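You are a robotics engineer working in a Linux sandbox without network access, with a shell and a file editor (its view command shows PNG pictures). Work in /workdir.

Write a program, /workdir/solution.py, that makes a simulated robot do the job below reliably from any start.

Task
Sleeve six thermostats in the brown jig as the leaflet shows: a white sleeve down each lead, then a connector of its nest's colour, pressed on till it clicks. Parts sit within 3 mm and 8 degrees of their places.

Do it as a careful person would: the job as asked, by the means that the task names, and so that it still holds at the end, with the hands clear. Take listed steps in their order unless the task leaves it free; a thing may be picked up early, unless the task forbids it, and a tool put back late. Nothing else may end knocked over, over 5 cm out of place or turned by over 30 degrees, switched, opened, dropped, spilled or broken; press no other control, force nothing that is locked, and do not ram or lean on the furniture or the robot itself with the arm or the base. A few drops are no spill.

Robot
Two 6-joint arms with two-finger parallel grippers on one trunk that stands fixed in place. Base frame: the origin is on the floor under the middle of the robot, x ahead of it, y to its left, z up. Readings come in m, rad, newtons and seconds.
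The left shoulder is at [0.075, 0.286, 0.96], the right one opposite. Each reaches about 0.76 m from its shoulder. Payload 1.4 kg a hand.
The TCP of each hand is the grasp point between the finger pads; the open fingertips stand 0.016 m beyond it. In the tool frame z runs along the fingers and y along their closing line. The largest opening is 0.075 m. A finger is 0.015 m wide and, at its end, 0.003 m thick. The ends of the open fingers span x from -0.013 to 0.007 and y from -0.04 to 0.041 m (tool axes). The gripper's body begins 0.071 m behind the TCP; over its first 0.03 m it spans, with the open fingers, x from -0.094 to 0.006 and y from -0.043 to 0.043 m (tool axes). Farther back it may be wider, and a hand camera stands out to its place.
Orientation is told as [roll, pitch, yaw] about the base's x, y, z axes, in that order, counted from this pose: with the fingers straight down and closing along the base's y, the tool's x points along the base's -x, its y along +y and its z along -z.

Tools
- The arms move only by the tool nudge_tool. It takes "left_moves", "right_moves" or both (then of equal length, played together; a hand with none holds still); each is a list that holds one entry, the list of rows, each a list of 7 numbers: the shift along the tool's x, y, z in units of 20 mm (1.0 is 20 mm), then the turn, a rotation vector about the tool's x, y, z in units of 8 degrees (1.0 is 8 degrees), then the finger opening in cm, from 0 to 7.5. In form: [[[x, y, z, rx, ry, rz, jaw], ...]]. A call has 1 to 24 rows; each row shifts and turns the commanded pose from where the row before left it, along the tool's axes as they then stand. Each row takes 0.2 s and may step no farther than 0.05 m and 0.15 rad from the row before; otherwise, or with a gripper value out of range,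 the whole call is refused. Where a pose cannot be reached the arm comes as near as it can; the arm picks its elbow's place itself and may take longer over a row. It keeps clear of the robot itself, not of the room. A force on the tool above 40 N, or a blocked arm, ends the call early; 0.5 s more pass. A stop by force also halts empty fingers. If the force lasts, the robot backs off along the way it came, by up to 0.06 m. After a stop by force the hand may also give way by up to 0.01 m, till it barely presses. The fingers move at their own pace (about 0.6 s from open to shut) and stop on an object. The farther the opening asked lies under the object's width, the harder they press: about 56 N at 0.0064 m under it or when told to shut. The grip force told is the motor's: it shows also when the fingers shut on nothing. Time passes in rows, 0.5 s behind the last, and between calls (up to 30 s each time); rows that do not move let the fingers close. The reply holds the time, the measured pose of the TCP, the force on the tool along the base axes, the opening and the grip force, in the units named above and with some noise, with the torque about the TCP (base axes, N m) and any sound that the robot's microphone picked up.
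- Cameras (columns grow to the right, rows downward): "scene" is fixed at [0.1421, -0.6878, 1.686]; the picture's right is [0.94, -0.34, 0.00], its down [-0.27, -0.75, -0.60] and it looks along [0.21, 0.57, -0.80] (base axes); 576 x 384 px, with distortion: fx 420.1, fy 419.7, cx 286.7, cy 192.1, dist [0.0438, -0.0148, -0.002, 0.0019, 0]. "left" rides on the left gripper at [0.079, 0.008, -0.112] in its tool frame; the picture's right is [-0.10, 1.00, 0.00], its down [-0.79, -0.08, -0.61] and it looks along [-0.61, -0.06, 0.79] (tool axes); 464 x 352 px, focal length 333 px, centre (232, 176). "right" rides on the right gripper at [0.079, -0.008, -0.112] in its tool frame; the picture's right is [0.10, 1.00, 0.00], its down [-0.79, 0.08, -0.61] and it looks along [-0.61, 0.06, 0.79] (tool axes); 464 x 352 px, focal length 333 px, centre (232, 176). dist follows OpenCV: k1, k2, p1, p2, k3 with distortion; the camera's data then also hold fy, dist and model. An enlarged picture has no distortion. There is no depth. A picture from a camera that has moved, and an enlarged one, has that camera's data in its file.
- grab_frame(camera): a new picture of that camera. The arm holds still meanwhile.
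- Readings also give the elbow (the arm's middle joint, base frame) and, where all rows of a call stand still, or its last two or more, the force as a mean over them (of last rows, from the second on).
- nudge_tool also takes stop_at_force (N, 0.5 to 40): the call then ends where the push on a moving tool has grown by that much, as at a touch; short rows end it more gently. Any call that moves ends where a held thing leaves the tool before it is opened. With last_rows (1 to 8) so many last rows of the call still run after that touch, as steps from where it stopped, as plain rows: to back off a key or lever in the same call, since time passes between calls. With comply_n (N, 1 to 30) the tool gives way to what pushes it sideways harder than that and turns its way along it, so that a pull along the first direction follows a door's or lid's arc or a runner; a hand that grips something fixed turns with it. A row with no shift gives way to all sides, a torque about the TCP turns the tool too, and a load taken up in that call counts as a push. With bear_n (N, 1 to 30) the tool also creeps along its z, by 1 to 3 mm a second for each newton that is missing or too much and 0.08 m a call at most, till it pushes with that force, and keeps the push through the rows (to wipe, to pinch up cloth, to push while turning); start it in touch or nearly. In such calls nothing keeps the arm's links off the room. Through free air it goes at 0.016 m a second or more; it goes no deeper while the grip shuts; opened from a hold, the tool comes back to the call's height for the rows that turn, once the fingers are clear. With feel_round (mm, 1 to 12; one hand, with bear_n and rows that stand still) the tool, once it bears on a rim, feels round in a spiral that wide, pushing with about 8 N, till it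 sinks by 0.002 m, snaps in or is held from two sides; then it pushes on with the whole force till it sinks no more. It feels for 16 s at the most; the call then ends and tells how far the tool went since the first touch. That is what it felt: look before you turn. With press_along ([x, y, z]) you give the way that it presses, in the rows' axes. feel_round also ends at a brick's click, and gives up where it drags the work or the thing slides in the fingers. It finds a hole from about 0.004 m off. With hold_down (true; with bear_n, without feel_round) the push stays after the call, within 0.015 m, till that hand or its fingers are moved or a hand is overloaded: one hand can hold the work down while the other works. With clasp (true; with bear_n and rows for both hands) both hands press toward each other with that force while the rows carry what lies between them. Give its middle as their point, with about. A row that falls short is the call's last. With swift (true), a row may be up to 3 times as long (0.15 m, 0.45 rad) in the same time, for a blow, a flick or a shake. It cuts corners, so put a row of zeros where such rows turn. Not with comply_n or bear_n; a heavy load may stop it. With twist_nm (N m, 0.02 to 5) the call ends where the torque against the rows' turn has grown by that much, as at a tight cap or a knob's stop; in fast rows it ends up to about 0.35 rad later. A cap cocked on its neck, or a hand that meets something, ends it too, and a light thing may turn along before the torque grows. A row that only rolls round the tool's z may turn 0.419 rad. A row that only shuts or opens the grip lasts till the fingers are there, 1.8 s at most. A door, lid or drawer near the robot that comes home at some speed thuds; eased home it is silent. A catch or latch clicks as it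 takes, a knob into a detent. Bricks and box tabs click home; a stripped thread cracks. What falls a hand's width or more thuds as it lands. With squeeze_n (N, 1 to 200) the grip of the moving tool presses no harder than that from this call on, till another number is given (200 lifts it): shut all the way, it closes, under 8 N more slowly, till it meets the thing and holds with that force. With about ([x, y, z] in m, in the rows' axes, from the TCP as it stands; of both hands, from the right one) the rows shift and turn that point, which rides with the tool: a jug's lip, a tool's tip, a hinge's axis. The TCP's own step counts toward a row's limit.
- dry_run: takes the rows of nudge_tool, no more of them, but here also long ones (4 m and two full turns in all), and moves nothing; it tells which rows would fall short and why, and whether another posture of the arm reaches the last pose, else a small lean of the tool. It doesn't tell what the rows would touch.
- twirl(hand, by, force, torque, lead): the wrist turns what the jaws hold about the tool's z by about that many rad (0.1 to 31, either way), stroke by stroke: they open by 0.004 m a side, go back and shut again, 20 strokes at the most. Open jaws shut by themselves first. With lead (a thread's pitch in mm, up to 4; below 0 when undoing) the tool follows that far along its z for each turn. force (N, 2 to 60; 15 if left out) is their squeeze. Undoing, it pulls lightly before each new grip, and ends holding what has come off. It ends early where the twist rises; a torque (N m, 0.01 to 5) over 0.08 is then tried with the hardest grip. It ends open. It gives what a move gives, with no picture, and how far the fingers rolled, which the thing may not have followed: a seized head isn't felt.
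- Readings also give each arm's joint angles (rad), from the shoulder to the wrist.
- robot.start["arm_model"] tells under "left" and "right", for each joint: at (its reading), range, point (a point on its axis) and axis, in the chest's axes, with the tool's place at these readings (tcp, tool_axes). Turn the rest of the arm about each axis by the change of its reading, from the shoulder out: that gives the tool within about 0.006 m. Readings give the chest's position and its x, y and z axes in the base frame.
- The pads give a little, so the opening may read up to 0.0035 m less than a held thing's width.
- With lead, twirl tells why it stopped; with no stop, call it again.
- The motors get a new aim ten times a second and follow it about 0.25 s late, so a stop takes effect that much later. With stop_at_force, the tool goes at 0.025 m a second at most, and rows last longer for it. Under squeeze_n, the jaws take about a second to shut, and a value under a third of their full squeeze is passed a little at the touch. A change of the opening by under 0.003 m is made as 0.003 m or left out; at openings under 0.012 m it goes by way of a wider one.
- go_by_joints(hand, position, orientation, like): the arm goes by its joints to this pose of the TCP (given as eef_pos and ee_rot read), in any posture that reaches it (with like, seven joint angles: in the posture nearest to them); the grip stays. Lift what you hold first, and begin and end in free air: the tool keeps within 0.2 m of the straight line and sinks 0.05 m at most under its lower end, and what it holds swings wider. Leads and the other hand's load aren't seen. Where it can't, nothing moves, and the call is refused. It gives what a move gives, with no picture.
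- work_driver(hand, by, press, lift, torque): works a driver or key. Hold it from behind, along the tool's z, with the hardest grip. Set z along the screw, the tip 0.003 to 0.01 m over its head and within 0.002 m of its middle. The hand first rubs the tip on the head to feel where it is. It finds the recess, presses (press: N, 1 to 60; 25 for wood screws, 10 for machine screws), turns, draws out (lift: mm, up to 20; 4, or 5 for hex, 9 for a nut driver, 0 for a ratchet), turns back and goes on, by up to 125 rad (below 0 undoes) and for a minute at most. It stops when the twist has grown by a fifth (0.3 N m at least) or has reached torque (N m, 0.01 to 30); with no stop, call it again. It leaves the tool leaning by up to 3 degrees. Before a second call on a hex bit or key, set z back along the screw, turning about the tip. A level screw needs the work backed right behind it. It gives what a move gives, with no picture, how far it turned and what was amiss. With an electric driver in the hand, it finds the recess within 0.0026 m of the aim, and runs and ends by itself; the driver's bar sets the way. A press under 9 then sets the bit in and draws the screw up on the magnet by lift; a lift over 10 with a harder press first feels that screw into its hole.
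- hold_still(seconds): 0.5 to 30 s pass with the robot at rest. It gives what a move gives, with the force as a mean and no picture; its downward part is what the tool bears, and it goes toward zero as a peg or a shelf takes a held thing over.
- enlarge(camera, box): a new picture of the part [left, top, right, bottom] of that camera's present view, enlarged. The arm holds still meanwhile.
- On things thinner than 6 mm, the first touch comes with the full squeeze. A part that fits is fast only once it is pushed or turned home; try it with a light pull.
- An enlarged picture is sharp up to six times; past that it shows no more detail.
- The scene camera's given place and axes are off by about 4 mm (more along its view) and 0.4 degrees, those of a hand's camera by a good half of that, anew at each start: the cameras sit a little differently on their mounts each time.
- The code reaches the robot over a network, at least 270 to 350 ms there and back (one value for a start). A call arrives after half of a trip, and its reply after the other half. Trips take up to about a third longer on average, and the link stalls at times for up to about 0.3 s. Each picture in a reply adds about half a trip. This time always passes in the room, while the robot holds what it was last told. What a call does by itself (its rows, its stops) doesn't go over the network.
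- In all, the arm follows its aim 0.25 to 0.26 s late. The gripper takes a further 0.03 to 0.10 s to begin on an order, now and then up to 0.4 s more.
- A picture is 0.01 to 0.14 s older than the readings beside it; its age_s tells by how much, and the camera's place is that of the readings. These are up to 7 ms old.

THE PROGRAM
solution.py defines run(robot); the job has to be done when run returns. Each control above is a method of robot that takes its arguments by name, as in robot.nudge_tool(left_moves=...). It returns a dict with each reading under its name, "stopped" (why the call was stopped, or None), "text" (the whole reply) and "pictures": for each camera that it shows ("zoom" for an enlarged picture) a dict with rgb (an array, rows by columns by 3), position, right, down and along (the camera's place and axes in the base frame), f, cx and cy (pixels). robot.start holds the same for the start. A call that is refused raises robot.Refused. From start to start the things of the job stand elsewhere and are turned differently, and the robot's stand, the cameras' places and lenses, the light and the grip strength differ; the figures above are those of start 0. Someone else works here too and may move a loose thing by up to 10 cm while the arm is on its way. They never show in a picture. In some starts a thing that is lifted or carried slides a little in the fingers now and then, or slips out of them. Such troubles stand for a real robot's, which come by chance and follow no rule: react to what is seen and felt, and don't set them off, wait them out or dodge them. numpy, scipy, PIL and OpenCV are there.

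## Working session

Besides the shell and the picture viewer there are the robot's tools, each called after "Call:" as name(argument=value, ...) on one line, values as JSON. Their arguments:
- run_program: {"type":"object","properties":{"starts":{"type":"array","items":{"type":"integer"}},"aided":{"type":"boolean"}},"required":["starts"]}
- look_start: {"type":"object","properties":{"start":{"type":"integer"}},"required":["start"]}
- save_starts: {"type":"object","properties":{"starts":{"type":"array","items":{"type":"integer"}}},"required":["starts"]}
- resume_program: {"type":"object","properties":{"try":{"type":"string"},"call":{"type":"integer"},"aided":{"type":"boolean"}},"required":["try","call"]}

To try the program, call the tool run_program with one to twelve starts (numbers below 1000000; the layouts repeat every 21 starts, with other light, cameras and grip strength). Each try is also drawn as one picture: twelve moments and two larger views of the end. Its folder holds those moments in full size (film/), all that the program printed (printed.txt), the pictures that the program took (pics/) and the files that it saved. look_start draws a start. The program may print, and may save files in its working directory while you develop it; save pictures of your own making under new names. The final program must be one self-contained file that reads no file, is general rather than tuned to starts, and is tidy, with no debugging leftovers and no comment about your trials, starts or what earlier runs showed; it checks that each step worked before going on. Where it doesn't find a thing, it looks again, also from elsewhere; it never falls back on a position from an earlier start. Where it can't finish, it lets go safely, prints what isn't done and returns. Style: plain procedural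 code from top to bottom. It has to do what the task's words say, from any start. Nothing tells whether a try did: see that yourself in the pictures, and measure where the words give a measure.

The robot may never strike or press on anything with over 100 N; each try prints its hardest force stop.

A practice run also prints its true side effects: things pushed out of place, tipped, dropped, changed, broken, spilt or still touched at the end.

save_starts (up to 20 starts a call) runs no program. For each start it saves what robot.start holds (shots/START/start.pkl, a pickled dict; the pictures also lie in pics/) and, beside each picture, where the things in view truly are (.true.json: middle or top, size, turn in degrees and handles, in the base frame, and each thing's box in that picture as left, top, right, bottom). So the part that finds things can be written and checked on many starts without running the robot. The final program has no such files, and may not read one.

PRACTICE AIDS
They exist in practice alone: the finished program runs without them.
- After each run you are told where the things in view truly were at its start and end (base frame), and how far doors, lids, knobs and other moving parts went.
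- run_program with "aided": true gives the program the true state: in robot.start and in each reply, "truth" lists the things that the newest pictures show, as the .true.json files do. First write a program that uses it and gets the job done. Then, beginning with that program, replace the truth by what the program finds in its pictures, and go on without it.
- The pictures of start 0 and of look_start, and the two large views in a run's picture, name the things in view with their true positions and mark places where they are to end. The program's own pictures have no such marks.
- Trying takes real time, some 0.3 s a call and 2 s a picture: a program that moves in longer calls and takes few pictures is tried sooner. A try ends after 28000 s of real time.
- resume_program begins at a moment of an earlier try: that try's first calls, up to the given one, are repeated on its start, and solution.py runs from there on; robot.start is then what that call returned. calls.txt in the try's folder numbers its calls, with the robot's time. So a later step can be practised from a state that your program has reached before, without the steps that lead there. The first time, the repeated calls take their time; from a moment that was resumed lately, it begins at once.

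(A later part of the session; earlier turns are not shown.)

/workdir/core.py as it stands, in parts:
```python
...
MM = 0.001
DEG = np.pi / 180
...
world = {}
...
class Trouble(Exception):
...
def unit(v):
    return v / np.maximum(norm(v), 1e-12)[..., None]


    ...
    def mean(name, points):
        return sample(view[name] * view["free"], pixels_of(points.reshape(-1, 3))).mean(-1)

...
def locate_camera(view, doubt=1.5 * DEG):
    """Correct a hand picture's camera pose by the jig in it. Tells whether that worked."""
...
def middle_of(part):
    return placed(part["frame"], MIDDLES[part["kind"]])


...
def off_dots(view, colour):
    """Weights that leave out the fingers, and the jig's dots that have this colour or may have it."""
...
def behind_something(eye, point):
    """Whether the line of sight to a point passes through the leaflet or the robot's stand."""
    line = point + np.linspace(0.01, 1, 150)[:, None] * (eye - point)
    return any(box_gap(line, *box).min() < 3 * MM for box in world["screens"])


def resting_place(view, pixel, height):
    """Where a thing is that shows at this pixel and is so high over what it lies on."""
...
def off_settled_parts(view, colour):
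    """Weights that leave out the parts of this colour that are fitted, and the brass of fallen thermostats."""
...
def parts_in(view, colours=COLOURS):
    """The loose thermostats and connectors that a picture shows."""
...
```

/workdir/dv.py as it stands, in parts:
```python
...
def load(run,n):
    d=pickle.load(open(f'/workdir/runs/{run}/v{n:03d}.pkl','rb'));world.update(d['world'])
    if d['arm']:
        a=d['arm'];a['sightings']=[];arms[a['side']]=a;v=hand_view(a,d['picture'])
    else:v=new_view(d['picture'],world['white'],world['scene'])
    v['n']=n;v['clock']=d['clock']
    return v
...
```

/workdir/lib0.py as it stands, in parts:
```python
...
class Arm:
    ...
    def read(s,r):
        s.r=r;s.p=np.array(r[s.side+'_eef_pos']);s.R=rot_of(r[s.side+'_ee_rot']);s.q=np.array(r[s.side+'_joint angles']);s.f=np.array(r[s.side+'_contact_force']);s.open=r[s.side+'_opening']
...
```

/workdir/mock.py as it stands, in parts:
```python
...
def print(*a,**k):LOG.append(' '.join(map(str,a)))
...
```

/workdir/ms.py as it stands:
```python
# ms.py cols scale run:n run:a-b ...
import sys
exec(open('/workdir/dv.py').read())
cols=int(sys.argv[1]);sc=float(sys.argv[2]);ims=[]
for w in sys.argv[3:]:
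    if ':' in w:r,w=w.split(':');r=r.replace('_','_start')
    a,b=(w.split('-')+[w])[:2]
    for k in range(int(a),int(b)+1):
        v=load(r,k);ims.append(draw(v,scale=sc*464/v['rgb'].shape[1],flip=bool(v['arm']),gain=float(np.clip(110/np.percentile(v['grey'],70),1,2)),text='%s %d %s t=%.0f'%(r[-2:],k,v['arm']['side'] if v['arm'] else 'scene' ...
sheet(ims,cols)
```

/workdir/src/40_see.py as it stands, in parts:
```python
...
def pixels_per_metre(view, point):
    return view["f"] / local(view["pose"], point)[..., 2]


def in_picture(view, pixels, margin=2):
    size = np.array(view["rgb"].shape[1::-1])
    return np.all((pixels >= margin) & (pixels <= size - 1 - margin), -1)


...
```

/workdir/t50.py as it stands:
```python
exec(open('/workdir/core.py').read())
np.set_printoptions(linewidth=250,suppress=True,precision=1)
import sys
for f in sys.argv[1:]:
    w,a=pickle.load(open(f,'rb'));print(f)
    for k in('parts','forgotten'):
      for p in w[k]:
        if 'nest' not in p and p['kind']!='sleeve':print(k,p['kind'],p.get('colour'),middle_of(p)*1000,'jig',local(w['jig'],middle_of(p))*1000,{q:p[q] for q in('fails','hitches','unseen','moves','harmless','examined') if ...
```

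```bash
cd /workdir && cat src/60_parts.py | cut -c1-200; cat src/80_start.py | cut -c1-200
```

```text
# ---------------------------------------------------------------- the parts in pictures

def block(x, y, z):
    return np.array([(a, b, c) for a in x for b in y for c in z]) * MM


def spindle(profile, x=0, y=0):
    """Points round a turned shape, given as pairs of height and radius in mm."""
    return np.vstack([edge_ring((x, y, z), radius, 16)[:, 0] for z, radius in profile]) * MM


# A thermostat's frame lies amid its foot, x toward the grey screw. A connector's or a sleeve's lies in its lower
# end, z along it. Shapes are convex solids in drawing order: points, whether they have the part's colour, and
# for those that can hide the rest, the side from which they do.
LEAD_TOP, LEAD_RADIUS = 94 * MM, 1.2 * MM
SLEEVE_LENGTH, SLEEVE_RADIUS = 66 * MM, 2.5 * MM
CONNECTOR_LENGTH, CONNECTOR_RADIUS = 26 * MM, 4.5 * MM
SLEEVE_FOOT, CONNECTOR_DEPTH = 9 * MM, 12 * MM
SHAPES = dict(
    thermostat=[(block((-13, 13), (-6.5, 6.5), (5.5, 7)), 1, None),
                (block((-8, 4), (6.3, 7.6), (5, 8)), 1, None),
                (block((-2, 10), (-7.6, -6.3), (5, 8)), 1, None),
                (block((-14, -13), (-4.7, 4.7), (2, 7)), 1, None),
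                (spindle([(7, 2), (8.5, 2)], 6, -1), 0, None),
                (spindle([(10, 1.2), (94, 1.2)]), 0, None),
                (block((-15, 15), (8.3, 9), (0, 9)), 0, (0, 1, 0)),
                (block((-15, 15), (-9, -8.3), (0, 9)), 0, (0, -1, 0)),
                (block((14.3, 15), (-9, 9), (0, 9)), 0, (1, 0, 0))],
    connector=[(spindle([(0, 4.5), (17, 4.5), (20, 3.5)]), 1, None),
               (spindle([(20, 2), (24.5, 2), (26, 1.1)]), 0, (0, 0, 1))])
BALL = spindle([(-1, 0), (-0.7, 0.7), (0, 1), (0.7, 0.7), (1, 0)]) / MM
WIDTHS = dict(thermostat=2 * LEAD_RADIUS, sleeve=2 * SLEEVE_RADIUS, connector=2 * CONNECTOR_RADIUS)
MIDDLES = dict(thermostat=7 * MM * UP, connector=10 * MM * UP, sleeve=33 * MM * UP)


def middle_of(part):
    return placed(part["frame"], MIDDLES[part["kind"]])


def moved_frame(frame, x, about):
    spin = turn(x[3:])
    return about + x[:3] + spin @ (frame[0] - about), spin @ frame[1]


def hull_distance(pixels, spots):
    """How far spots lie outside the convex hull of pixels."""
    hull = pixels[cv2.convexHull(pixels.astype(np.float32), returnPoints=False)[:, 0]]
    along = np.roll(hull, -1, 0) - hull
    real = norm(along) > 1e-3
    normals = unit(along[real]) @ np.array([[0.0, -1.0], [1.0, 0.0]])
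    return (spots @ normals.T - dot(hull[real], normals)).max(-1, initial=-1e3)


def paint(patch, kind, frame):
    image = np.zeros(patch["image"].shape)
    eye = local(frame, patch["pose"][0])
    for points, coloured, side in SHAPES[kind]:
        if side is None or dot(eye - points[0], np.array(side)) > 0:
            cover = np.clip(0.5 - hull_distance(project(patch, placed(frame, points)), patch["spots"]), 0, 1)
            image += cover * (coloured - image)
    return image


def colour_strength(view, colour):
    warm, cold = view["warm"], view["cold"]
    return {"red": warm + cold - 0.15, "blue": cold - warm, "yellow": -cold - 1.2 * warm}[colour]


def off_dots(view, colour):
    """Weights that leave out the fingers, and the jig's dots that have this colour or may have it."""
    weights = view["free"].copy()
    for middle, name in zip(DOTS, world["colours"]):
        if name in (colour, None):
            blank_out(weights, view, placed(world["jig"], edge_ring(middle, 8.5 * MM, 20)[:, 0]))
    return weights


def off_steps(view, point):
    """Weights that leave out the fingers, and the top of the jig or the holder if a point lies low behind it."""
    weights = view["free"].copy()
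    nearer = point + np.outer((10, 20, 30), MM * unit(flat(view["pose"][0] - point)))
    for frame, low, high in world["supports"]:
        if point[2] < frame[0][2] - 3 * MM and np.any(support_under(nearer) == frame[0][2]):
            x, y = (np.clip(local(frame, point)[i] / MM + np.array([-40, 40]), low[i] / MM - 1, high[i] / MM + 1) for i in (0, 1))
            blank_out(weights, view, placed(frame, block(x, y, (0,))))
    return weights


def unhidden(view, part):
    """The picture without what may hide a part or be taken for it: a step, the other hand, and the other parts."""
    free, eye = off_steps(view, middle_of(part)), view["pose"][0]
    for arm in arms.values():
        if arm is not view["arm"]:
            for outline in finger_outlines(arm["opening"]):
                blank_out(free, view, placed(tool_pose(arm), outline))
    for other in world["parts"]:
        if other is not part and not other.get("held"):
            for a, b, radius in rods_of(other):
                if other.get("colour") == part.get("colour") or norm(b - eye) < norm(middle_of(part) - eye):
                    blank_out(free, view, np.vstack([end + (radius + 0.7 * MM) * BALL for end in (a, b)]))
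    return dict(view, free=free)


def cut_patch(view, part, margin, detail=2600):
    """The part's surroundings in a picture, scaled down, as the share that each pixel has of the part's colour."""
    corners = project(view, placed(part["frame"], SHAPES[part["kind"]][0][0]))
    scale = pixels_per_metre(view, middle_of(part))
    shrink = max(1, int(round(scale / detail)))
    low = np.clip(corners.min(0) - margin * scale, 0, None).astype(int)
    high = np.minimum(corners.max(0) + margin * scale, view["rgb"].shape[1::-1]).astype(int)
    size = (high - low) // shrink
    if size.min() < 6:
        return None

    def shrunk(image):
        image = image[low[1]:low[1] + size[1] * shrink, low[0]:low[0] + size[0] * shrink]
        return image.reshape(size[1], shrink, size[0], shrink).mean((1, 3))

    weights = off_dots(view, part["colour"])
    if part.get("held"):
        behind = np.ones_like(weights)
        blank_out(behind, view, placed(part["frame"], 1.1 * SHAPES[part["kind"]][0][0]))
        weights = np.maximum(weights, view["free"] * (1 - behind))
    weights = shrunk(weights)
    strength = colour_strength(view, part["colour"])
    inside = shrunk(strength)[(shrunk(view[part["colour"]]) > 0.5) & (weights > 0.5)]
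    if len(inside) < 8:
        return None
    level = np.median(inside)
    return dict(pose=view["pose"], f=view["f"] / shrink, centre=(view["centre"] - low + 0.5) / shrink - 0.5,
                image=shrunk(ramp(strength, 0.25 * level, 0.6 * level)), weights=weights, level=level,
                strength=shrunk(strength), scale=scale / shrink, spots=np.moveaxis(np.indices(size[::-1])[::-1], 0, -1).astype(float))


def freedom(shifts=(), turns=()):
    return np.array([np.r_[v, 0, 0, 0] for v in shifts] + [np.r_[0, 0, 0, v] for v in turns])


ON_LEVEL = freedom(5 * MM * np.eye(3)[:2], [0.2 * UP])


def across_sight(view, part):
    """The ways in which one picture can tell that a part is off, if its height is not known better than its place."""
    side = across_view(view, middle_of(part))
    return freedom(5 * MM * np.array([side, np.cross(unit(middle_of(part) - view["pose"][0]), side)]), [0.2 * UP])


def fit_part(views, part, ways, reach=3 * MM):
    """The part's frame that best explains the pictures, and how well it does (0 to 1).

    ways holds the shifts and turns by which it may be off.
    """
    patches = [cut_patch(view, part, reach + 4 * MM) for view in views]
    if any(patch is None for patch in patches):
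        return part["frame"], 0.0
    x, about = np.zeros(len(ways)), middle_of(part)

    def painted(y):
        return [paint(patch, part["kind"], moved_frame(part["frame"], y @ ways, about)) for patch in patches]

    def misfit(y):
        return np.concatenate([(band * cv2.GaussianBlur((image - patch["image"]) * patch["weights"], (0, 0),
                                                        max(blur * patch["scale"], 0.6))).ravel()
                               for image, patch, band in zip(painted(y), patches, bands)])

    for blur in np.geomspace(reach / 1.5, 0.25 * MM, 6):
        bands = [ramp(cv2.GaussianBlur(image, (0, 0), max((blur + 0.5 * MM) * patch["scale"], 1)), 0, 0.05)
                 for image, patch in zip(painted(x), patches)]
        for _ in range(2):
            miss, slopes = jacobian(misfit, x, 2e-3)
            x -= np.linalg.solve(slopes.T @ slopes + 0.5 * np.eye(len(x)), slopes.T @ miss + 0.5 * x).clip(-1, 1)
    shares = [np.sum(np.minimum(image, patch["image"]) * patch["weights"])
              / max(np.sum(np.maximum(image, patch["image"] * band) * patch["weights"]), 0.4 * image.sum(), 1)
              for image, patch, band in zip(painted(x), patches, bands)]
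    return moved_frame(part["frame"], x @ ways, about), min(shares)


def across_view(view, point, direction=UP):
    """The direction square to both the line of sight and a rod."""
    return unit(np.cross(direction, point - view["pose"][0]))


def find_rod(view, a, b, radius, reach, slant):
    """How far a rod lies beside the line from a to b at both ends, and how clearly its two sides show (0 to 1)."""
    side, pitch = across_view(view, a, b - a), 0.05 * MM
    offsets = np.arange(-int((reach + radius + MM) / pitch), int((reach + radius + MM) / pitch) + 1) * pitch
    stations = np.linspace(0, 1, 60)
    pixels = project(view, a + stations[:, None, None] * (b - a) + offsets[:, None] * side)
    blur = max(0.1 * MM, 0.7 / pixels_per_metre(view, a)) / pitch
    strip = np.log(sample(view["rgb"], pixels) + 15)
    slope = norm(ndimage.gaussian_filter(strip, (1.2, blur, 0), order=(0, 1, 0))) * blur
    visible = ndimage.minimum_filter((sample(view["free"], pixels) > 0.99) & in_picture(view, pixels), (5, int(6 * blur)))
    edge = slope / (slope + 0.03) * visible
    half = int(round(radius / pitch))
    pair = np.sqrt(np.roll(edge, half, 1) * np.roll(edge, -half, 1))
    usable = (np.roll(visible, half, 1) & np.roll(visible, -half, 1))[:, len(offsets) // 2]
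    if usable.sum() < 8:
        return 0.0, 0.0, 0.0
    middle = stations[usable].mean()
    leans = np.arange(-int(slant / (2 * pitch)), int(slant / (2 * pitch)) + 1) * 2 * pitch
    places = np.flatnonzero(abs(offsets) <= reach)
    columns = places + np.round(np.multiply.outer(leans, stations[usable] - middle) / pitch).astype(int)[..., None]
    score = np.take_along_axis(pair[usable][None], columns.clip(0, len(offsets) - 1), 2).mean(1)
    weights = ramp(score, score.max() - 0.02, score.max())
    weights *= abs(places - places[score.max(0).argmax()]) < 0.5 * MM / pitch
    lean, place = weights.sum(1) @ leans / weights.sum(), weights.sum(0) @ offsets[places] / weights.sum()
    return place - middle * lean, place + (1 - middle) * lean, score.max()


def find_end(view, frame, radius, length, reach):
    """How far the lower end of a round part lies beside and above where it is thought to be, and how clearly it shows."""
    foot, axis = frame[0], frame[1][:, 2]
    side = across_view(view, foot, axis)
    near = np.cross(axis, side) * np.sign(np.cross(axis, side) @ (view["pose"][0] - foot))
    underside = (view["pose"][0] - foot) @ axis < -0.1 * norm(view["pose"][0] - foot)
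    angles = np.linspace(-1.3, 1.3, 16)[:, None, None] + np.array([0, 0.01])[:, None]
    arcs = [foot + radius * (np.sin(angles) * side + way * np.cos(angles) * near) for way in ((1, -1) if underside else (1,))]
    flanks = [edge_line(foot + way * radius * side, foot + way * radius * side + reaching * axis, 10)
              for reaching in (length, -4 * MM) for way in (-1, 1)]
    weights = np.r_[np.full(16 * len(arcs), 0.5 / 16 / len(arcs)), np.full(20, 0.5 / 20), np.full(20, -0.15 / 20)]
    pixels = project(view, np.vstack(arcs + flanks))
    along = unit(pixels[:, 1] - pixels[:, 0])
    steps = project(view, foot + MM * np.array([side, axis])) - project(view, foot)
    beside, above = (np.arange(-r, r + 1e-9, 0.15 * MM) for r in reach)
    shifts = grid(beside, above)[..., :2] / MM @ steps
    blur = max(0.8, 0.12 * MM * pixels_per_metre(view, foot))
    image = np.log(view["rgb"] + 15)
    slopes = [ndimage.gaussian_filter(image, (blur, blur, 0), order=order) * blur for order in ((0, 1, 0), (1, 0, 0))]
    score = 0
    for pixel, way, weight in zip(pixels[:, 0], along, weights):
        slope = norm(sample(slopes[0], pixel + shifts) * way[1] - sample(slopes[1], pixel + shifts) * way[0])
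        score = score + weight * slope / (slope + 0.04)
    i, j = np.unravel_index(score.argmax(), score.shape)
    peak = ramp(score, score.max() - 0.04, score.max()) * (norm(grid(beside - beside[i], above - above[j])) < 0.5 * MM)
    return peak.sum(1) @ beside / peak.sum(), peak.sum(0) @ above / peak.sum(), score.max()


# ---------------------------------------------------------------- getting ready

# The robot's own body: the plate that the arms stand on, the pole between them, and the head.
ROBOT_BODY = [((np.zeros(3), np.eye(3)), low, high) for low, high in (
    ((-0.15, -0.43, 0.78), (0.165, 0.43, 0.895)), ((-0.12, -0.05, 0.85), (0.025, 0.05, 1.5)), ((-0.2, -0.12, 1.45), (0.06, 0.12, 1.6)))]


def wake_up(robot):
    """Get to know the arms and the cameras."""
    world.update(robot=robot, boxes=list(ROBOT_BODY), screens=ROBOT_BODY[:1], supports=[], parts=[], forgotten=[], doubted=set())
    for side in SIDES:
        arms[side] = new_arm(side, robot.start)
        arms[side]["white"] = white_balance(robot.start["pictures"][side]["rgb"])
    take_readings(robot.start)
    scene = new_view(robot.start["pictures"]["scene"], np.ones(3))
    world["scene"], world["white"] = scene["pose"], white_balance(scene["rgb"])


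def calibrate_hand(arm):
    """Raise the hand toward the wall to find how its camera sits, and fold the arm away."""
    for swing, pitch in ((0, 0.7), (-0.4, 0.5), (0.4, 0.5), (0, 0.3)):
        travel(arm, *pose_at(arm, [swing, -0.1, 1.3, pitch, 0, 0]))
        if calibrate_camera(arm):
            break
    park(arm)


def seek(find):
    """Look with the scene camera till find gives something, with the arms swung elsewhere for each new try."""
    for swing in (0.9, 1.5, 0.2, 0.9):
        for arm in arms.values():
            park(arm, swing)
        result = find()
        if result is not None:
            return result
    return None


def sight_jig():
    world.update(dots=np.zeros((6, len(COLOURS))), colours=[None] * 6)
    x = find_jig(look(None))
    if x is None:
        return None
    view = look_closely(None, level_frame(x, JIG_TOP)[0], 0.55)
    x, share = fit_level(view, JIG_EDGES, x, JIG_TOP, (8, 4, 2, 2))
    world["jig"] = level_frame(x, JIG_TOP)
    note_dots(view)
    log("jig", x * 1000, share, world["dots"].max(1)) #dbg
    return world["jig"] if share > 0.4 and world["colours"].count(None) < 3 else None


def sight_holder():
    x = find_holder(look(None, placed(world["jig"], (0, -0.2, 0)), 2))
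    if x is None:
        return None
    x, share = fit_level(look_closely(None, level_frame(x, HOLDER_TOP)[0], 0.35), HOLDER_EDGES, x, HOLDER_TOP, (8, 4, 2, 2))
    log("holder", local(world["jig"], level_frame(x, HOLDER_TOP)[0]) * 1000, share) #dbg
    return level_frame(x, HOLDER_TOP)


def find_bench():
    """Find the jig, the holder with its sleeves and the leaflet, and mark what the arms must keep away from."""
    jig = seek(sight_jig)
    if jig is None:
        raise Trouble("the jig was not found")
    holder = world["holder"] = seek(sight_holder)
    if holder is None:
        raise Trouble("the sleeves were not found")
    x = seek(lambda: find_leaflet(look(None)))
    if x is None:
        raise Trouble("the leaflet was not found, so the way past it is unknown")
    log("leaflet", local(jig, level_frame(x, TABLE)[0]) * 1000, wrap(x[2] - heading(jig[1][:, 0])) / DEG) #dbg
    width, height = LEAFLET_SIZE[0] / 2 + 5 * MM, LEAFLET_SIZE[1] + 5 * MM
    leaflet = ((level_frame(x, TABLE)[0], yawed(x[2]) @ turn([0, LEAFLET_LEAN, 0])), (-4 * MM, -width, 0), (0.2, width, height))
    world["supports"] = [(jig, (-0.032, -0.156, -0.02), (0.024, 0.156, 0)), (holder, (-0.084, -0.062, -0.02), (0.084, 0.062, 0))]
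    wall = (jig, (0.41, -2, -0.1), (1, 2, 2))
    neighbour = [(jig, (-0.15, NEIGHBOUR, -0.1), (1, 2, 0.04)), (jig, (0.08, 0.52, -0.1), (1, 2, 0.27))]
    world["screens"] = ROBOT_BODY[:1] + [leaflet]
    world["boxes"] = ROBOT_BODY + [leaflet, wall] + neighbour + world["supports"]
    world["parts"] = [sleeve_in(hole) for hole in HOLDER_SLEEVES]


def true_up(arm):
    """Look at the jig from several sides, to learn how the hand truly stands."""
    sights = []
    for y in (0, 0.06, -0.06, 0, 0.1, -0.1):
        if len(arm["sightings"]) < 3:
            target = placed(world["jig"], (0, y, 0))
            view = go_and_look(arm, target, (), sights, 0.025 if arm["sightings"] else 0.06)
            log("true up", arm["side"], view["n"], view.get("located"), view.get("fit", [0])[:2]) #dbg
            sights.append(unit(target - view["pose"][0]))
    if not arm["sightings"]:
        raise Trouble("the %s hand's camera does not see the jig" % arm["side"])
    park(arm)


def see_all_dots():
    """Look from close by at the dots whose colour has not shown yet."""
    for nest, spot in enumerate(placed(world["jig"], DOTS)):
        sights = []
        while world["colours"][nest] is None:
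            if len(sights) > 2:
                raise Trouble("the colour of nest %d does not show" % (nest + 1))
            sights.append(unit(spot - go_and_look(best_eye(spot, (), sights), spot, (), sights)["pose"][0]))
```

```bash
cd /workdir && cat > t51.py <<'EOF'
exec(open('/workdir/dv.py').read())
r='050_start5027'
for n in (95,97,99,101):
    v=load(r,n)
    print(n,world['colours'],world['dots'].round(1).tolist())
    ok=locate_camera(v,1*DEG)
    for p in world['parts']:
        if p.get('colour')=='red':print('  ',middle_of(p)*1000)
    colour='red'
    free = off_settled_parts(v, colour)
    mask = v[colour] * off_dots(dict(v, free=free), colour) > 0.5
    labels, count = ndimage.label(ndimage.binary_dilation(mask, iterations=2))
    for label in range(1, count + 1):
        pixels = np.argwhere((labels == label) & mask)[:, ::-1]
        point = resting_place(v, pixels.mean(0), 6 * MM)
        scale = pixels_per_metre(v, point)
        print('   blob',ok,len(pixels),len(pixels) / (scale * MM) ** 2,point*1000,in_picture(v, pixels).all(),behind_something(v["pose"][0], point),unit(v["pose"][0] - point)[2])
    print('   found',[(middle_of(p)*1000,p['match']) for p in parts_in(v,['red'])])
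EOF
python3 t51.py; sed -n 1,80p src/40_see.py | cut -c1-200
```

```text
95 ['red', 'red', 'yellow', 'blue', 'red', 'yellow'] [[19.2, 0.0, 0.0], [13.3, 0.0, 4.1], [0.0, 23.0, 0.0], [0.0, 0.0, 18.8], [14.2, 0.0, 0.0], [0.0, 13.1, 0.0]]
   [ 354.36 -172.78  744.5 ]
   [ 514.9  -138.49  758.5 ]
   blob True 3 0.1311949314721916 [ 524.3  -146.42  760.  ] True False 0.9561662500051914
   blob True 2191 101.67233071666928 [ 512.96 -137.72  760.  ] True False 0.9405179582760836
   found [(array([ 515.01, -138.6 ,  758.5 ]), np.float32(0.42126513))]
97 ['red', 'red', 'yellow', 'blue', 'red', 'yellow'] [[20.2, 0.0, 0.0], [14.0, 0.0, 4.3], [0.0, 24.0, 0.0], [0.0, 0.0, 18.8], [14.2, 0.0, 0.0], [0.0, 13.1, 0.0]]
   [ 354.36 -172.78  744.5 ]
   [ 514.9  -138.49  758.5 ]
   blob True 232 10.412310799064098 [ 516.97 -148.61  760.  ] True False 0.8715536152379001
   blob True 1081 50.15576343199922 [ 509.89 -134.26  760.  ] True False 0.8617914561654875
   blob True 1 0.04643110549019498 [ 523.73 -145.92  760.  ] True False 0.8608384862622758
   found []
99 ['red', 'red', 'yellow', 'blue', 'red', 'yellow'] [[21.2, 0.0, 0.0], [14.7, 0.0, 4.7], [0.0, 25.0, 0.0], [0.0, 0.0, 19.8], [15.2, 0.0, 0.0], [0.0, 13.1, 0.0]]
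   [ 354.36 -172.78  744.5 ]
   [ 514.89 -139.62  758.5 ]
   blob True 1923 88.534230284961 [ 513.97 -139.92  760.  ] True False 0.8630147873545487
   found [(array([ 514.89, -138.24,  758.5 ]), np.float32(0.33608887))]
101 ['red', 'red', 'yellow', 'blue', 'red', 'yellow'] [[22.2, 0.0, 0.0], [15.5, 0.0, 4.9], [0.0, 26.0, 0.0], [0.0, 0.0, 19.8], [15.2, 0.0, 0.0], [0.0, 13.1, 0.0]]
   [ 354.36 -172.78  744.5 ]
   [ 514.89 -139.62  758.5 ]
   blob True 233 10.576497852747229 [ 517.03 -148.51  760.  ] True False 0.8737669352774914
   blob True 1082 50.712018905805266 [ 509.89 -134.27  760.  ] True False 0.8642044009679541
   found []


# ---------------------------------------------------------------- pictures

def project(view, points):
    inside = local(view["pose"], points)
    return view["centre"] + view["f"] * inside[..., :2] / np.maximum(inside[..., 2:], 1e-3)


def rays(view, pixels):
    slope = (np.asarray(pixels, float) - view["centre"]) / view["f"]
    return unit(np.concatenate([slope, np.ones_like(slope[..., :1])], -1) @ view["pose"][1].T)


def on_level(view, pixels, height):
    ray = rays(view, pixels)
    return view["pose"][0] + ray * (height - view["pose"][0][2]) / np.minimum(ray[..., 2:], -1e-6)


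def pixels_per_metre(view, point):
    return view["f"] / local(view["pose"], point)[..., 2]


def in_picture(view, pixels, margin=2):
    size = np.array(view["rgb"].shape[1::-1])
    return np.all((pixels >= margin) & (pixels <= size - 1 - margin), -1)


def sample(image, pixels, outside=0.0):
    shape = pixels.shape[:-1]
    count = int(np.prod(shape))
    padded = np.zeros((-(-count // 1000) * 1000, 2), np.float32)
    padded[:count] = np.clip(pixels.reshape(-1, 2), -9, 9999)
    values = cv2.remap(image, padded.reshape(-1, 1000, 2), None, cv2.INTER_LINEAR, borderValue=(outside,) * 3)
    return values.reshape((-1,) + image.shape[2:])[:count].reshape(shape + image.shape[2:])


def ramp(x, low, high):
    return np.clip((x - low) / (high - low), 0, 1)


def new_view(picture, white, pose=None):
    """A picture with its camera, and how much each pixel has of the colours that matter."""
    rgb = picture["rgb"].astype(np.float32) * white.astype(np.float32)
    logs = np.log(cv2.GaussianBlur(rgb, (0, 0), 0.6) + 8)
    warm, cold = logs[..., 0] - logs[..., 1], logs[..., 2] - logs[..., 1]
    lens = np.stack([picture["right"], picture["down"], picture["along"]], 1)
    view = dict(rgb=rgb, grey=rgb.mean(2), warm=warm, cold=cold, f=picture["f"], arm=None,
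                centre=np.array([picture["cx"], picture["cy"]]) - 0.5,
                pose=pose or (np.array(picture["position"]), Rotation.from_matrix(lens).as_matrix()),
                red=ramp(warm + cold, 0.35, 0.7), blue=ramp(cold - warm, 0.35, 0.7),
                yellow=ramp(-cold - 1.5 * warm, 0.1, 0.35) * ramp(warm, -0.12, -0.04), free=np.ones(rgb.shape[:2], np.float32))
    view["brown"] = ramp(warm, 0.14, 0.3) * (1 - view["red"]) * (1 - view["yellow"])
    return view


def camera_pose(arm, tool):
    return placed(tool, arm["mount"][0] + arm["shift"]), tool[1] @ arm["mount"][1]


def tool_of(arm, camera, shift):
    axes = camera[1] @ arm["mount"][1].T
    return camera[0] - axes @ (arm["mount"][0] + shift), axes


def finger_outlines(opening):
    corners = [(7, 16, 3), (-6, 16, 3), (7, -12, 7), (-34, -12, 7), (7, -55, 25), (-95, -50, 25)]
    for sign in (-1, 1):
        for rows in (corners[:4], corners[2:]):
            yield np.array([(x, sign * (opening / MM / 2 + y), z) for x, z, thick in rows for y in (0, thick)]) * MM
    yield np.array([(x, y, z) for x in (7, -95) for y in (-65, 65) for z in (-60, -80)]) * MM


def blank_out(weights, view, points, nearest=0.02):
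    if local(view["pose"], points)[:, 2].min() > nearest:
        hull = cv2.convexHull(np.clip(project(view, points), -9999, 9999).round().astype(np.int32))
        cv2.fillConvexPoly(weights, hull, 0.0)


def hand_view(arm, picture):
```

```bash
cd /workdir && awk '$1+0>1840 && $1+0<2300' runs/050_start5026/log.txt | grep -v -E "  press|  over|  foot|   end|verify" | cut -c1-150 | head -130;  python3 t50.py runs/050_start5026/{connector,end}.pkl
```

```text
1852.7 gone connector red [ 423.24 -484.27  750.  ]
1852.7 gone connector yellow [ 538.34 -369.4   750.  ]
1852.7 VERIFIED connector 4 [np.False_, np.True_]
1860.4 gone connector blue [ 591.51 -311.77  750.  ]
1860.4 TROUBLE: a connector is no longer where it was
1866.0 TROUBLE: a connector does not show where it should
1881.0   either [280] connector [0.89 0.93] [0.9  1.08]
1881.0 examined connector blue [ 194.28 -592.27  744.5 ] -43.72 -0.0 0.93
1897.5   either [284] connector [0.9  0.91] [0.9  1.06]
1897.5 examined connector blue [ 194.32 -590.28  744.5 ] -43.63 -0.0 0.91
1897.5 TAKE connector blue right cost 4.89 pitch -20.0 grip [13.09  8.45 13.  ] 37.0
1897.5   hover 24.0
1908.0   either [287] connector [0.97 0.96] [1.12 0.96]
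1908.0   line up 287 [ 1.62 -2.63  0.15] 0.97
1911.1   either [288] connector [0.97 0.95] [1.12 0.95]
1911.1   line up 288 [-1.15 -0.27  0.15] 0.97
1916.5    lower [ 0.82  0.41 23.36] 1.5 [0.5 2.1 0.5]
1917.8    lower [ 0.64  0.8  21.77] 1.4 [-0.1  1.3  1.7]
1919.0    lower [ 0.68  0.79 19.89] 1.0 [0.  3.2 0.9]
1920.2    lower [ 0.18  0.05 19.19] 1.8 [1.3 3.7 1.4]
1921.4    lower [-0.2  -0.34 17.78] 1.9 [0.4 0.7 1.5]
1922.7    lower [-0.27 -0.43 15.5 ] 1.1 [-0.9  0.8  1.3]
1923.9    lower [-0.29 -0.38 14.  ] 1.1 [0.1 0.7 1.9]
1925.1    lower [-0.26 -0.2  11.91] 0.5 [-0.7  1.8  1.8]
1926.3    lower [-0.46  0.29 10.22] 0.3 [0.8 1.5 1.2]
1927.6    lower [-0.51  0.25  9.13] 0.7 [0.2 0.3 1.3]
1928.8    lower [-0.51  0.24  8.33] 1.4 [0.1 0.3 1.2]
1930.0    lower [-0.38  0.04  6.64] 1.2 [-0.3  0.4  2. ]
1931.2    lower [-0.48  0.1   5.85] 1.9 [-0.9  0.8  3.7]
1932.4    lower [-0.13  0.18  5.76] 3.3 [-0.2  2.4  5.8]
1933.7    lower [0.54 0.5  5.37] 4.4 [-3.1  2.6  8.9]
1933.7   touch [0.5  0.66 6.37]
1934.9 TROUBLE: the fingers came down on something over the connector
1949.0   either [290] connector [0.92 0.97] [0.93 1.12]
1949.0 examined connector yellow [ 154.32 -555.06  744.5 ] -58.01 -0.0 0.97
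1970.2   either [294] connector [0.95 0.98] [0.95 1.11]
1970.2 examined connector yellow [ 153.94 -555.27  744.5 ] -58.27 -0.0 0.98
1970.2 TAKE connector yellow right cost 4.7 pitch -7.5 grip [14.36  5.05 17.2 ] 14.0
1970.2   hover 24.0
1979.6   either [297] connector [0.97 0.92] [1.12 0.93]
1979.6   line up 297 [2.72 0.48 0.92] 0.97
1983.9   either [298] connector [0.97 0.92] [1.12 0.93]
1983.9   line up 298 [-0.45 -0.88 -0.02] 0.97
1985.7    lower [ 0.89  0.21 23.2 ] 1.37 [-1.8  1.9  2. ]
1986.9    lower [ 0.82  0.2  22.  ] 1.67 [-0.7  1.2  2.2]
1988.2    lower [ 1.03 -0.12 19.62] 0.77 [-0.8  1.8  1.3]
1989.4    lower [ 0.87  0.17 18.32] 0.97 [ 0.8 -2.1  2.4]
1990.6    lower [ 0.75  0.39 18.12] 2.27 [ 0.5 -0.1  5.8]
1991.8    lower [ 0.6   0.39 17.72] 3.37 [ 0.7 -0.2  7.2]
1993.0    lower [ 0.91  0.39 17.52] 4.67 [-1.  -0.8  9.6]
1993.0   touch [-5.64  2.65 18.52]
1994.3 TROUBLE: the fingers came down on something over the connector
2010.3 TROUBLE: a connector does not show where it should
2023.0   either [302] connector [0.9  0.94] [0.91 1.09]
2023.0 examined connector yellow [ 154.09 -553.05  744.5 ] -57.55 -0.0 0.94
2038.6   either [306] connector [0.91 0.95] [0.91 1.08]
2038.6 examined connector yellow [ 153.48 -555.02  744.5 ] -58.1 -0.0 0.95
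2038.6 TAKE connector yellow right cost 4.84 pitch -10.0 grip [12.8   6.26 13.  ] 37.0
2038.6   hover 24.0
2049.2   either [309] connector [0.98 0.96] [1.13 0.96]
2049.2   line up 309 [ 0.18 -1.36  0.18] 0.98
2053.5    lower [ 0.11  0.34 23.17] 0.3 [-1.5  2.3  0.9]
2054.7    lower [ 0.07 -0.13 21.69] 0.3 [0.9 3.4 2.3]
2055.9    lower [ 0.2  -0.22 19.99] 0.1 [-0.4  2.4  1.4]
2057.1    lower [ 0.24 -0.73 18.2 ] -0.2 [0.5 1.9 1.3]
2058.3    lower [ 0.01 -1.19 17.7 ] 0.8 [0.3 0.5 2.5]
2059.6    lower [-0.03 -0.47 15.52] 0.1 [0.1 0.2 2.4]
2060.8    lower [-0.01 -0.52 13.93] 0.0 [0.1 2.2 2. ]
2062.0    lower [-0.04  0.42 12.24] -0.2 [0.1 0.7 2. ]
2063.2    lower [-0.15  0.34 11.45] 0.5 [ 1.4 -0.3  1.7]
2064.4    lower [-0.    0.18 10.45] 1.0 [-0.4  0.8  2.3]
2065.7    lower [0.   0.08 8.76] 0.8 [-0.1  0.4  0.9]
2066.9    lower [-0.03  0.26  6.78] 0.3 [0.2 0.3 2.1]
2068.1    lower [-0.07  0.34  5.49] 0.5 [0.  1.6 2.7]
2069.3    lower [0.5  0.2  5.11] 1.6 [-0.7  2.6  6.8]
2070.5    lower [0.9  0.12 4.72] 2.7 [-2.7  2.8 10.2]
2070.5   touch [1.3  0.89 5.72]
2075.4 shut connector 25.5
2077.8   held 310 [ 0.68 -0.21 -0.18] 0.93
2077.8 ASIDE connector [ 264.79 -126.35  747.5 ]
2093.4    lower [-0.33  0.38  4.83] 0.38 [-1.  -0.5  1.8]
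2094.6    lower [-0.36  0.35  2.65] 0.18 [-0.3 -0.3  2.5]
2095.8    lower [-0.36  0.35  1.04] 0.58 [-0.9  0.3  1.4]
2097.1    lower [-1.    0.88  0.26] 1.68 [ 0.  -0.9  8.5]
2098.3    lower [-1.58  1.23 -0.12] 3.18 [-1.3 -2.8 14.4]
2121.4   either [312] connector [0.96 0.99] [0.96 1.07]
2121.4 examined connector blue [ 194.69 -592.71  744.5 ] -43.86 -0.0 0.99
2134.8   either [316] connector [0.9  0.91] [0.9  1.06]
2134.8 examined connector blue [ 194.79 -590.06  744.5 ] -43.61 -0.0 0.91
2134.8 TAKE connector blue right cost 7.5 pitch -30.0 grip [12.86 10.5  13.  ] 37.0
2134.8   hover 24.0
2145.2   either [319] connector [0.95 0.94] [1.1  0.94]
2145.2   line up 319 [ 2.   -2.46  0.03] 0.95
2150.7    lower [-0.13  0.54 23.39] 0.67 [-0.4  0.1  2.2]
2151.9    lower [-0.29  0.45 21.8 ] 0.57 [0.3 2.3 1.7]
2153.1    lower [-0.11  0.35 20.2 ] 0.47 [0.  0.5 1.5]
2154.3    lower [-0.26  0.33 18.91] 0.67 [0.3 0.4 0.4]
2155.6    lower [ 0.25  0.09 17.32] 0.57 [-0.5  2.9  1.2]
2156.8    lower [ 0.41 -0.18 15.92] 0.67 [-0.3  0.6  1.5]
2158.0    lower [ 0.36 -0.13 14.63] 0.87 [0.6 1.1 1.3]
2159.2    lower [ 0.44 -0.02 12.83] 0.57 [-0.8  0.2  2.5]
2160.5    lower [ 0.43  0.25 10.54] -0.23 [0.  1.2 3.1]
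2161.7    lower [0.31 0.25 9.44] 0.17 [0.  0.6 0.7]
2162.9    lower [0.53 0.35 7.95] 0.17 [-1.1  0.8  2.2]
2164.1    lower [0.54 0.02 6.56] 0.27 [1.2 3.  2.9]
2165.3    lower [1.25 0.36 6.27] 1.47 [-0.6  3.   3.8]
2166.6    lower [1.08 0.44 6.07] 2.77 [-0.6  1.9  4.9]
2167.8    lower [1.09 0.41 5.98] 4.17 [-0.2  4.1  5.4]
2167.8   touch [-0.11  0.03  6.98]
2169.0 TROUBLE: the fingers came down on something over the connector
2180.8   either [321] connector [0.92 0.88] [1.07 0.89]
2180.8 examined connector yellow [ 272.62 -122.76  744.5 ] 30.18 0.0 0.92
2180.8 TAKE connector yellow right cost 1.5 pitch -30.0 grip [-12.86  -0.    22.  ] 20.0
2180.8   hover 5.0
2190.1   either [322] connector [0.95 0.92] [1.1  0.92]
2190.1   line up 322 [-0.31  0.87  0.04] 0.95
2194.5    lower [0.42 0.04 3.97] 2.4 [-0.1 -1.   2. ]
2195.8    lower [0.16 0.01 3.87] 3.8 [4.  3.  3.7]
2197.0    lower [ 0.26 -0.07  3.48] 4.9 [ 0.8 -1.2  5.6]
2198.2    lower [-0.02 -0.09  3.17] 6.1 [4.5 2.1 9.3]
2198.2   touch [ 0.1  -0.11  4.17]
2201.9 shut connector 7.7
2204.3   held 323 [0.57 0.41 0.01] 0.97
2204.3 FIT connector 5 0.0 60.05
2227.5       sleeved [-1.08  0.71] [-1.48  0.9 ]
2227.5     lead 325 -1.08 0.71
2227.5       sleeved [0.17 0.67] [0.59 0.88]
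2227.5     lead 324 0.17 0.67
2233.4       sleeved [-0.21  0.69] [0.21 0.87]
2233.4     lead 326 -0.21 0.69
runs/050_start5026/connector.pkl
parts connector red [ 466.6 -433.3  744.5] jig [136.5 -21.7  -9.5] {'hitches': 1, 'unseen': 0, 'harmless': True, 'examined': 'right'}
parts connector red [ 378.3 -163.   744.5] jig [-116.1  108.8   -9.5] {'hitches': 2, 'unseen': 0, 'moves': 1, 'harmless': True, 'examined': None}
parts connector yellow [ 395.9 -380.7  744.5] jig [ 49.3 -33.9  -9.5] {'hitches': 1, 'unseen': 0, 'harmless': True, 'examined': 'right'}
parts connector blue [ 285.1 -256.4  744.5] jig [-116.9  -23.    -9.5] {'hitches': 2, 'unseen': 0, 'moves': 1, 'harmless': True, 'examined': None}
parts connector yellow [ 154.9 -553.4  744.5] jig [  -1.4 -326.1   -9.5] {'hitches': 1, 'harmless': True}
parts connector blue [ 196.  -589.7  744.5] jig [  53.4 -323.    -9.5] {'hitches': 1, 'harmless': True}
parts thermostat yellow [671.1  17.3 747. ] jig [-33.9 442.8  -7. ] {}
forgotten connector yellow [ 156.  -541.2  764.5] jig [  -9.2 -316.6   10.5] {}
runs/050_start5026/end.pkl
parts connector blue [ 196.4 -590.6  744.5] jig [  54.3 -323.4   -9.5] {'fails': 7, 'hitches': 1, 'unseen': 0, 'harmless': True, 'examined': 'right'}
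parts thermostat yellow [671.1  17.3 747. ] jig [-33.9 442.8  -7. ] {}
forgotten connector yellow [ 156.  -541.2  764.5] jig [  -9.2 -316.6   10.5] {}
forgotten connector red [ 423.2 -484.3  750. ] jig [141.4 -88.5  -4. ] {}
forgotten connector yellow [ 538.3 -369.4  750. ] jig [142.8  74.1  -4. ] {}
forgotten connector blue [ 591.5 -311.8  750. ] jig [140.2 152.5  -4. ] {'fails': 1}
forgotten connector blue [ 641.2 -315.3  744.5] jig [178.2 184.8  -9.5] {'fails': 2, 'unseen': 2}
forgotten connector red [ 450.3 -504.5  744.5] jig [174.8 -84.   -9.5] {}
```

```bash
cd /workdir && python3 ms.py 4 1.0 050_5026:277-280 050_5026:283-288 050_5026:309 050_5026:319; awk '$1+0>2250' runs/050_start5026/log.txt | grep -v -E "  press|  over|  foot|   end|verify|lower" | cut -c1-150 | head -60
```

```text
2251.9    TEXT nudge_tool ['heard: snap']
2268.9 VERIFIED connector 5 [np.True_]
2282.2   either [336] connector [0.86 0.9 ] [0.89 1.05]
2282.2 examined connector blue [ 196.43 -590.59  744.5 ] -44.77 -0.0 0.9
2282.2 SEARCH connector
2305.0 gone connector red [ 450.27 -504.52  744.5 ]
2427.7 SEARCH connector
2571.2 SEARCH connector
2721.2 VERIFIED connector 0 [np.True_]
2724.8 VERIFIED connector 1 [np.True_]
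2728.5 VERIFIED connector 2 [np.True_]
2732.1 VERIFIED sleeve 3 [np.True_]
2735.3 VERIFIED connector 4 [np.True_]
2738.9 VERIFIED connector 5 [np.True_]
```

View /workdir/pics/a.png

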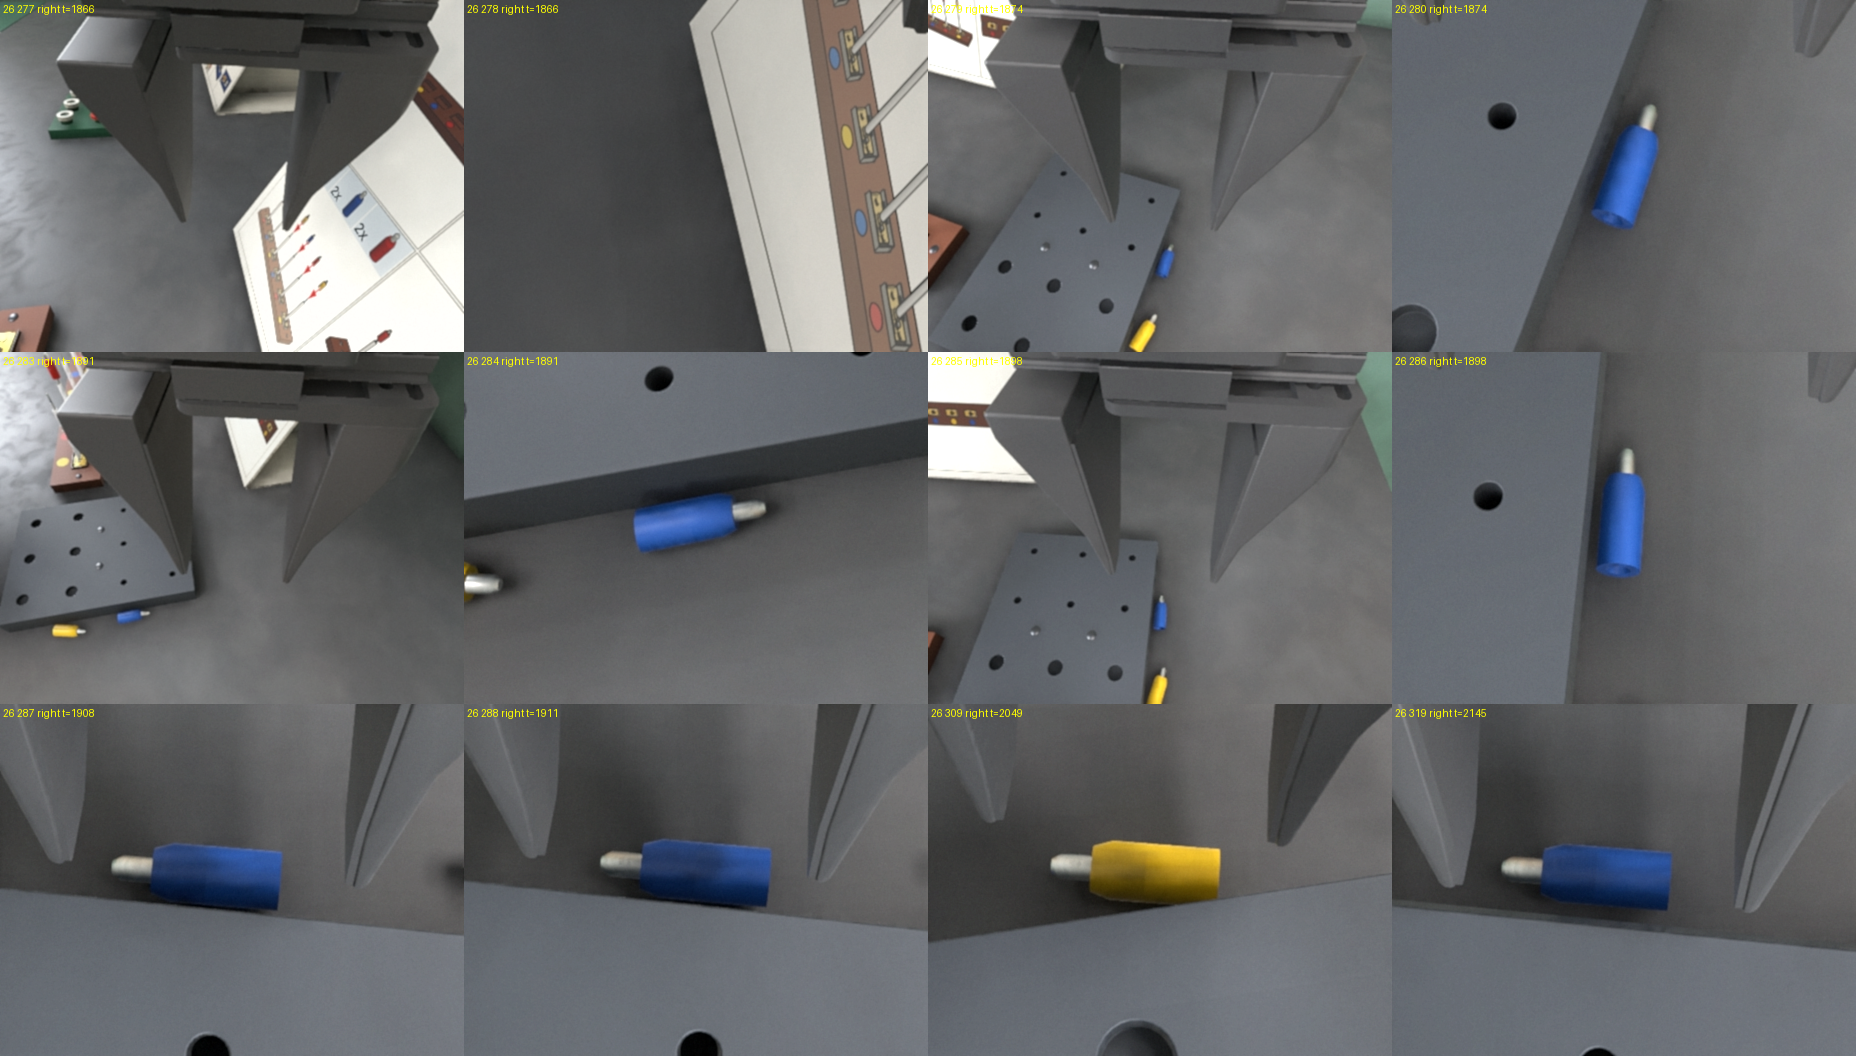

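```bash
cd /workdir && awk '($1+0>1215 && $1+0<1262) || ($1+0>1900 && $1+0<1965)|| ($1+0>2105 && $1+0<2215)' runs/050_start5034/log.txt | grep -v -E "  press|  over|  foot|   end|verify" | cut -c1-330 | head -130; head -3 runs/050_start5034/calls.txt | cut -c1-300
```

```text
1218.7 VERIFIED sleeve 2 [np.True_]
1229.0 holder 181 [-1.01 -0.43] 0.72
1229.0 TAKE sleeve None right cost 0.41 pitch 25.0 grip [ 0.  0. 55.] 25.0
1229.0   hover 0.0
1239.1   line up 182 [-0.05  0.55  0.  ] 0.93
1245.8    TEXT nudge_tool ['stopped in row 1 (right hand): the force on the tool passed its limit at 62 N (the readings are from after the stop); the commanded pose is now the measured one']
1247.0 STOPPED right stopped in row 1 (right hand): the force on the tool passed its limit at 62 N (the readings are from after the stop); the commanded pose is now the measured one [ 0.1 -0.1  0.3]
1247.0 shut sleeve 4.8
1249.4 FIT sleeve 3 0.38 26.22
1260.2     lead 184 0.64 0.82
1260.2     lead 183 -1.37 0.79
1903.0 gone connector red [ 379.61 -456.03  744.5 ]
1903.0 TROUBLE: a connector is no longer where it was
1911.1 gone connector blue [ 534.86 -403.91  744.5 ]
1911.1 TROUBLE: a connector is no longer where it was
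1919.7   either [274] connector [0.92 0.92] [0.93 1.07]
1919.7 examined connector blue [ 114.53 -644.19  744.5 ] 179.34 -0.0 0.92
1919.7 TAKE connector blue right cost 0.6 pitch -22.5 grip [13.08 -0.   20.47] 20.0
1919.7   hover 5.0
1930.9   either [275] connector [0.91 0.89] [0.98 0.89]
1930.9   line up 275 [-1.8  -0.77  0.26] 0.91
1936.4    lower [ 1.73 -0.03  7.63] 11.45 [-4.4  1.2 13.8]
1937.7    lower [ 1.52 -0.    7.45] 12.75 [-3.5  2.4 16.1]
1939.0    lower [ 1.54 -0.03  7.27] 14.05 [-5.8  2.6 17.8]
1940.2    lower [1.22 0.09 7.22] 15.45 [-5.5  2.3 17. ]
1940.2   touch [0.72 0.32 8.22]
1941.7 TROUBLE: the fingers came down on something over the connector
1949.3   either [277] connector [0.82 0.86] [0.86 1.01]
1949.3 examined connector yellow [ 251.47 -692.64  744.5 ] -162.03 -0.0 0.86
1949.3 TAKE connector yellow right cost 3.01 pitch -15.0 grip [13.01  0.   18.86] 20.0
1949.3   hover 5.0
1958.5   either [278] connector [0.89 0.86] [1.04 0.88]
1958.5   line up 278 [ 1.24 -1.17 -0.13] 0.89
1964.2    lower [0.1  1.4  7.06] 8.04 [-5.8  4.7 14.5]
2111.5   unloaded early 2.79
2121.6 VERIFIED connector 4 [np.True_]
2130.2   either [309] connector [0.87 0.91] [0.88 1.06]
2130.2 examined connector blue [ 111.71 -642.92  744.5 ] 179.29 -0.0 0.91
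2130.2 TAKE connector blue right cost 2.69 pitch -30.0 grip [12.86  0.   22.  ] 20.0
2130.2   hover 5.0
2138.9   either [310] connector [0.88 0.87] [1.03 0.87]
2138.9   line up 310 [ 1.14 -2.3   0.09] 0.88
2144.5    lower [0.69 1.62 8.34] 12.23 [-10.1   6.1  18. ]
2145.8    lower [0.77 1.58 8.2 ] 13.53 [-11.3   6.   20. ]
2147.0    lower [1.53 1.78 7.95] 14.73 [-12.2   7.1  23.9]
2148.3    lower [1.37 1.49 7.96] 16.13 [-13.8   7.2  24.4]
2148.3   touch [-0.04  0.29  8.96]
2149.7 TROUBLE: the fingers came down on something over the connector
2156.2   either [312] connector [0.89 0.93] [0.9  1.08]
2156.2 examined connector blue [ 109.27 -645.83  744.5 ] 179.24 -0.0 0.93
2156.2 TAKE connector blue right cost 5.19 pitch -30.0 grip [12.86 -0.   22.  ] 20.0
2156.2   hover 5.0
2164.7   either [313] connector [0.87 0.86] [1.02 0.86]
2164.7   line up 313 [ 4.04  0.49 -0.07] 0.87
2169.0   either [314] connector [0.89 0.88] [1.04 0.88]
2169.0   line up 314 [ 2.01  0.67 -0.  ] 0.89
2170.9    TEXT nudge_tool ['stopped in row 2 (right hand): the force on the tool passed its limit at 42 N (the readings are from after the stop); the commanded pose is now the measured one']
2172.1 STOPPED right stopped in row 2 (right hand): the force on the tool passed its limit at 42 N (the readings are from after the stop); the commanded pose is now the measured one [-7.5 -1.6  7.8]
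2172.1 TROUBLE: the right hand met something
2182.6   either [316] connector [0.91 0.92] [0.91 1.07]
2182.6 examined connector blue [ 114.26 -643.53  744.5 ] 179.45 -0.0 0.92
2182.6 TAKE connector blue right cost 7.56 pitch -15.0 grip [13.01 -0.   18.86] 20.0
2182.6   hover 5.0
2194.4   either [317] connector [0.92 0.9 ] [1.01 0.9 ]
2194.4   line up 317 [-2.88 -1.23  0.77] 0.92
2200.0    lower [2.15 0.22 6.75] 8.7 [-0.3  3.4 11.5]
2201.2    lower [2.01 0.38 6.66] 10.1 [-0.7  1.8 13.3]
2202.5    lower [1.96 0.24 6.5 ] 11.4 [-1.1  3.8 14.9]
2203.7    lower [1.82 0.29 6.36] 12.7 [-0.8  3.3 16.3]
2203.7   touch [1.43 0.28 7.36]
2206.5 shut connector 7.9
2208.9   held 318 [-0.74 -1.    0.26] 0.98
2208.9 FIT connector 3 1.41 75.62
1 5.0 s nudge_tool
2 5.3 s enlarge
3 9.6 s nudge_tool
```

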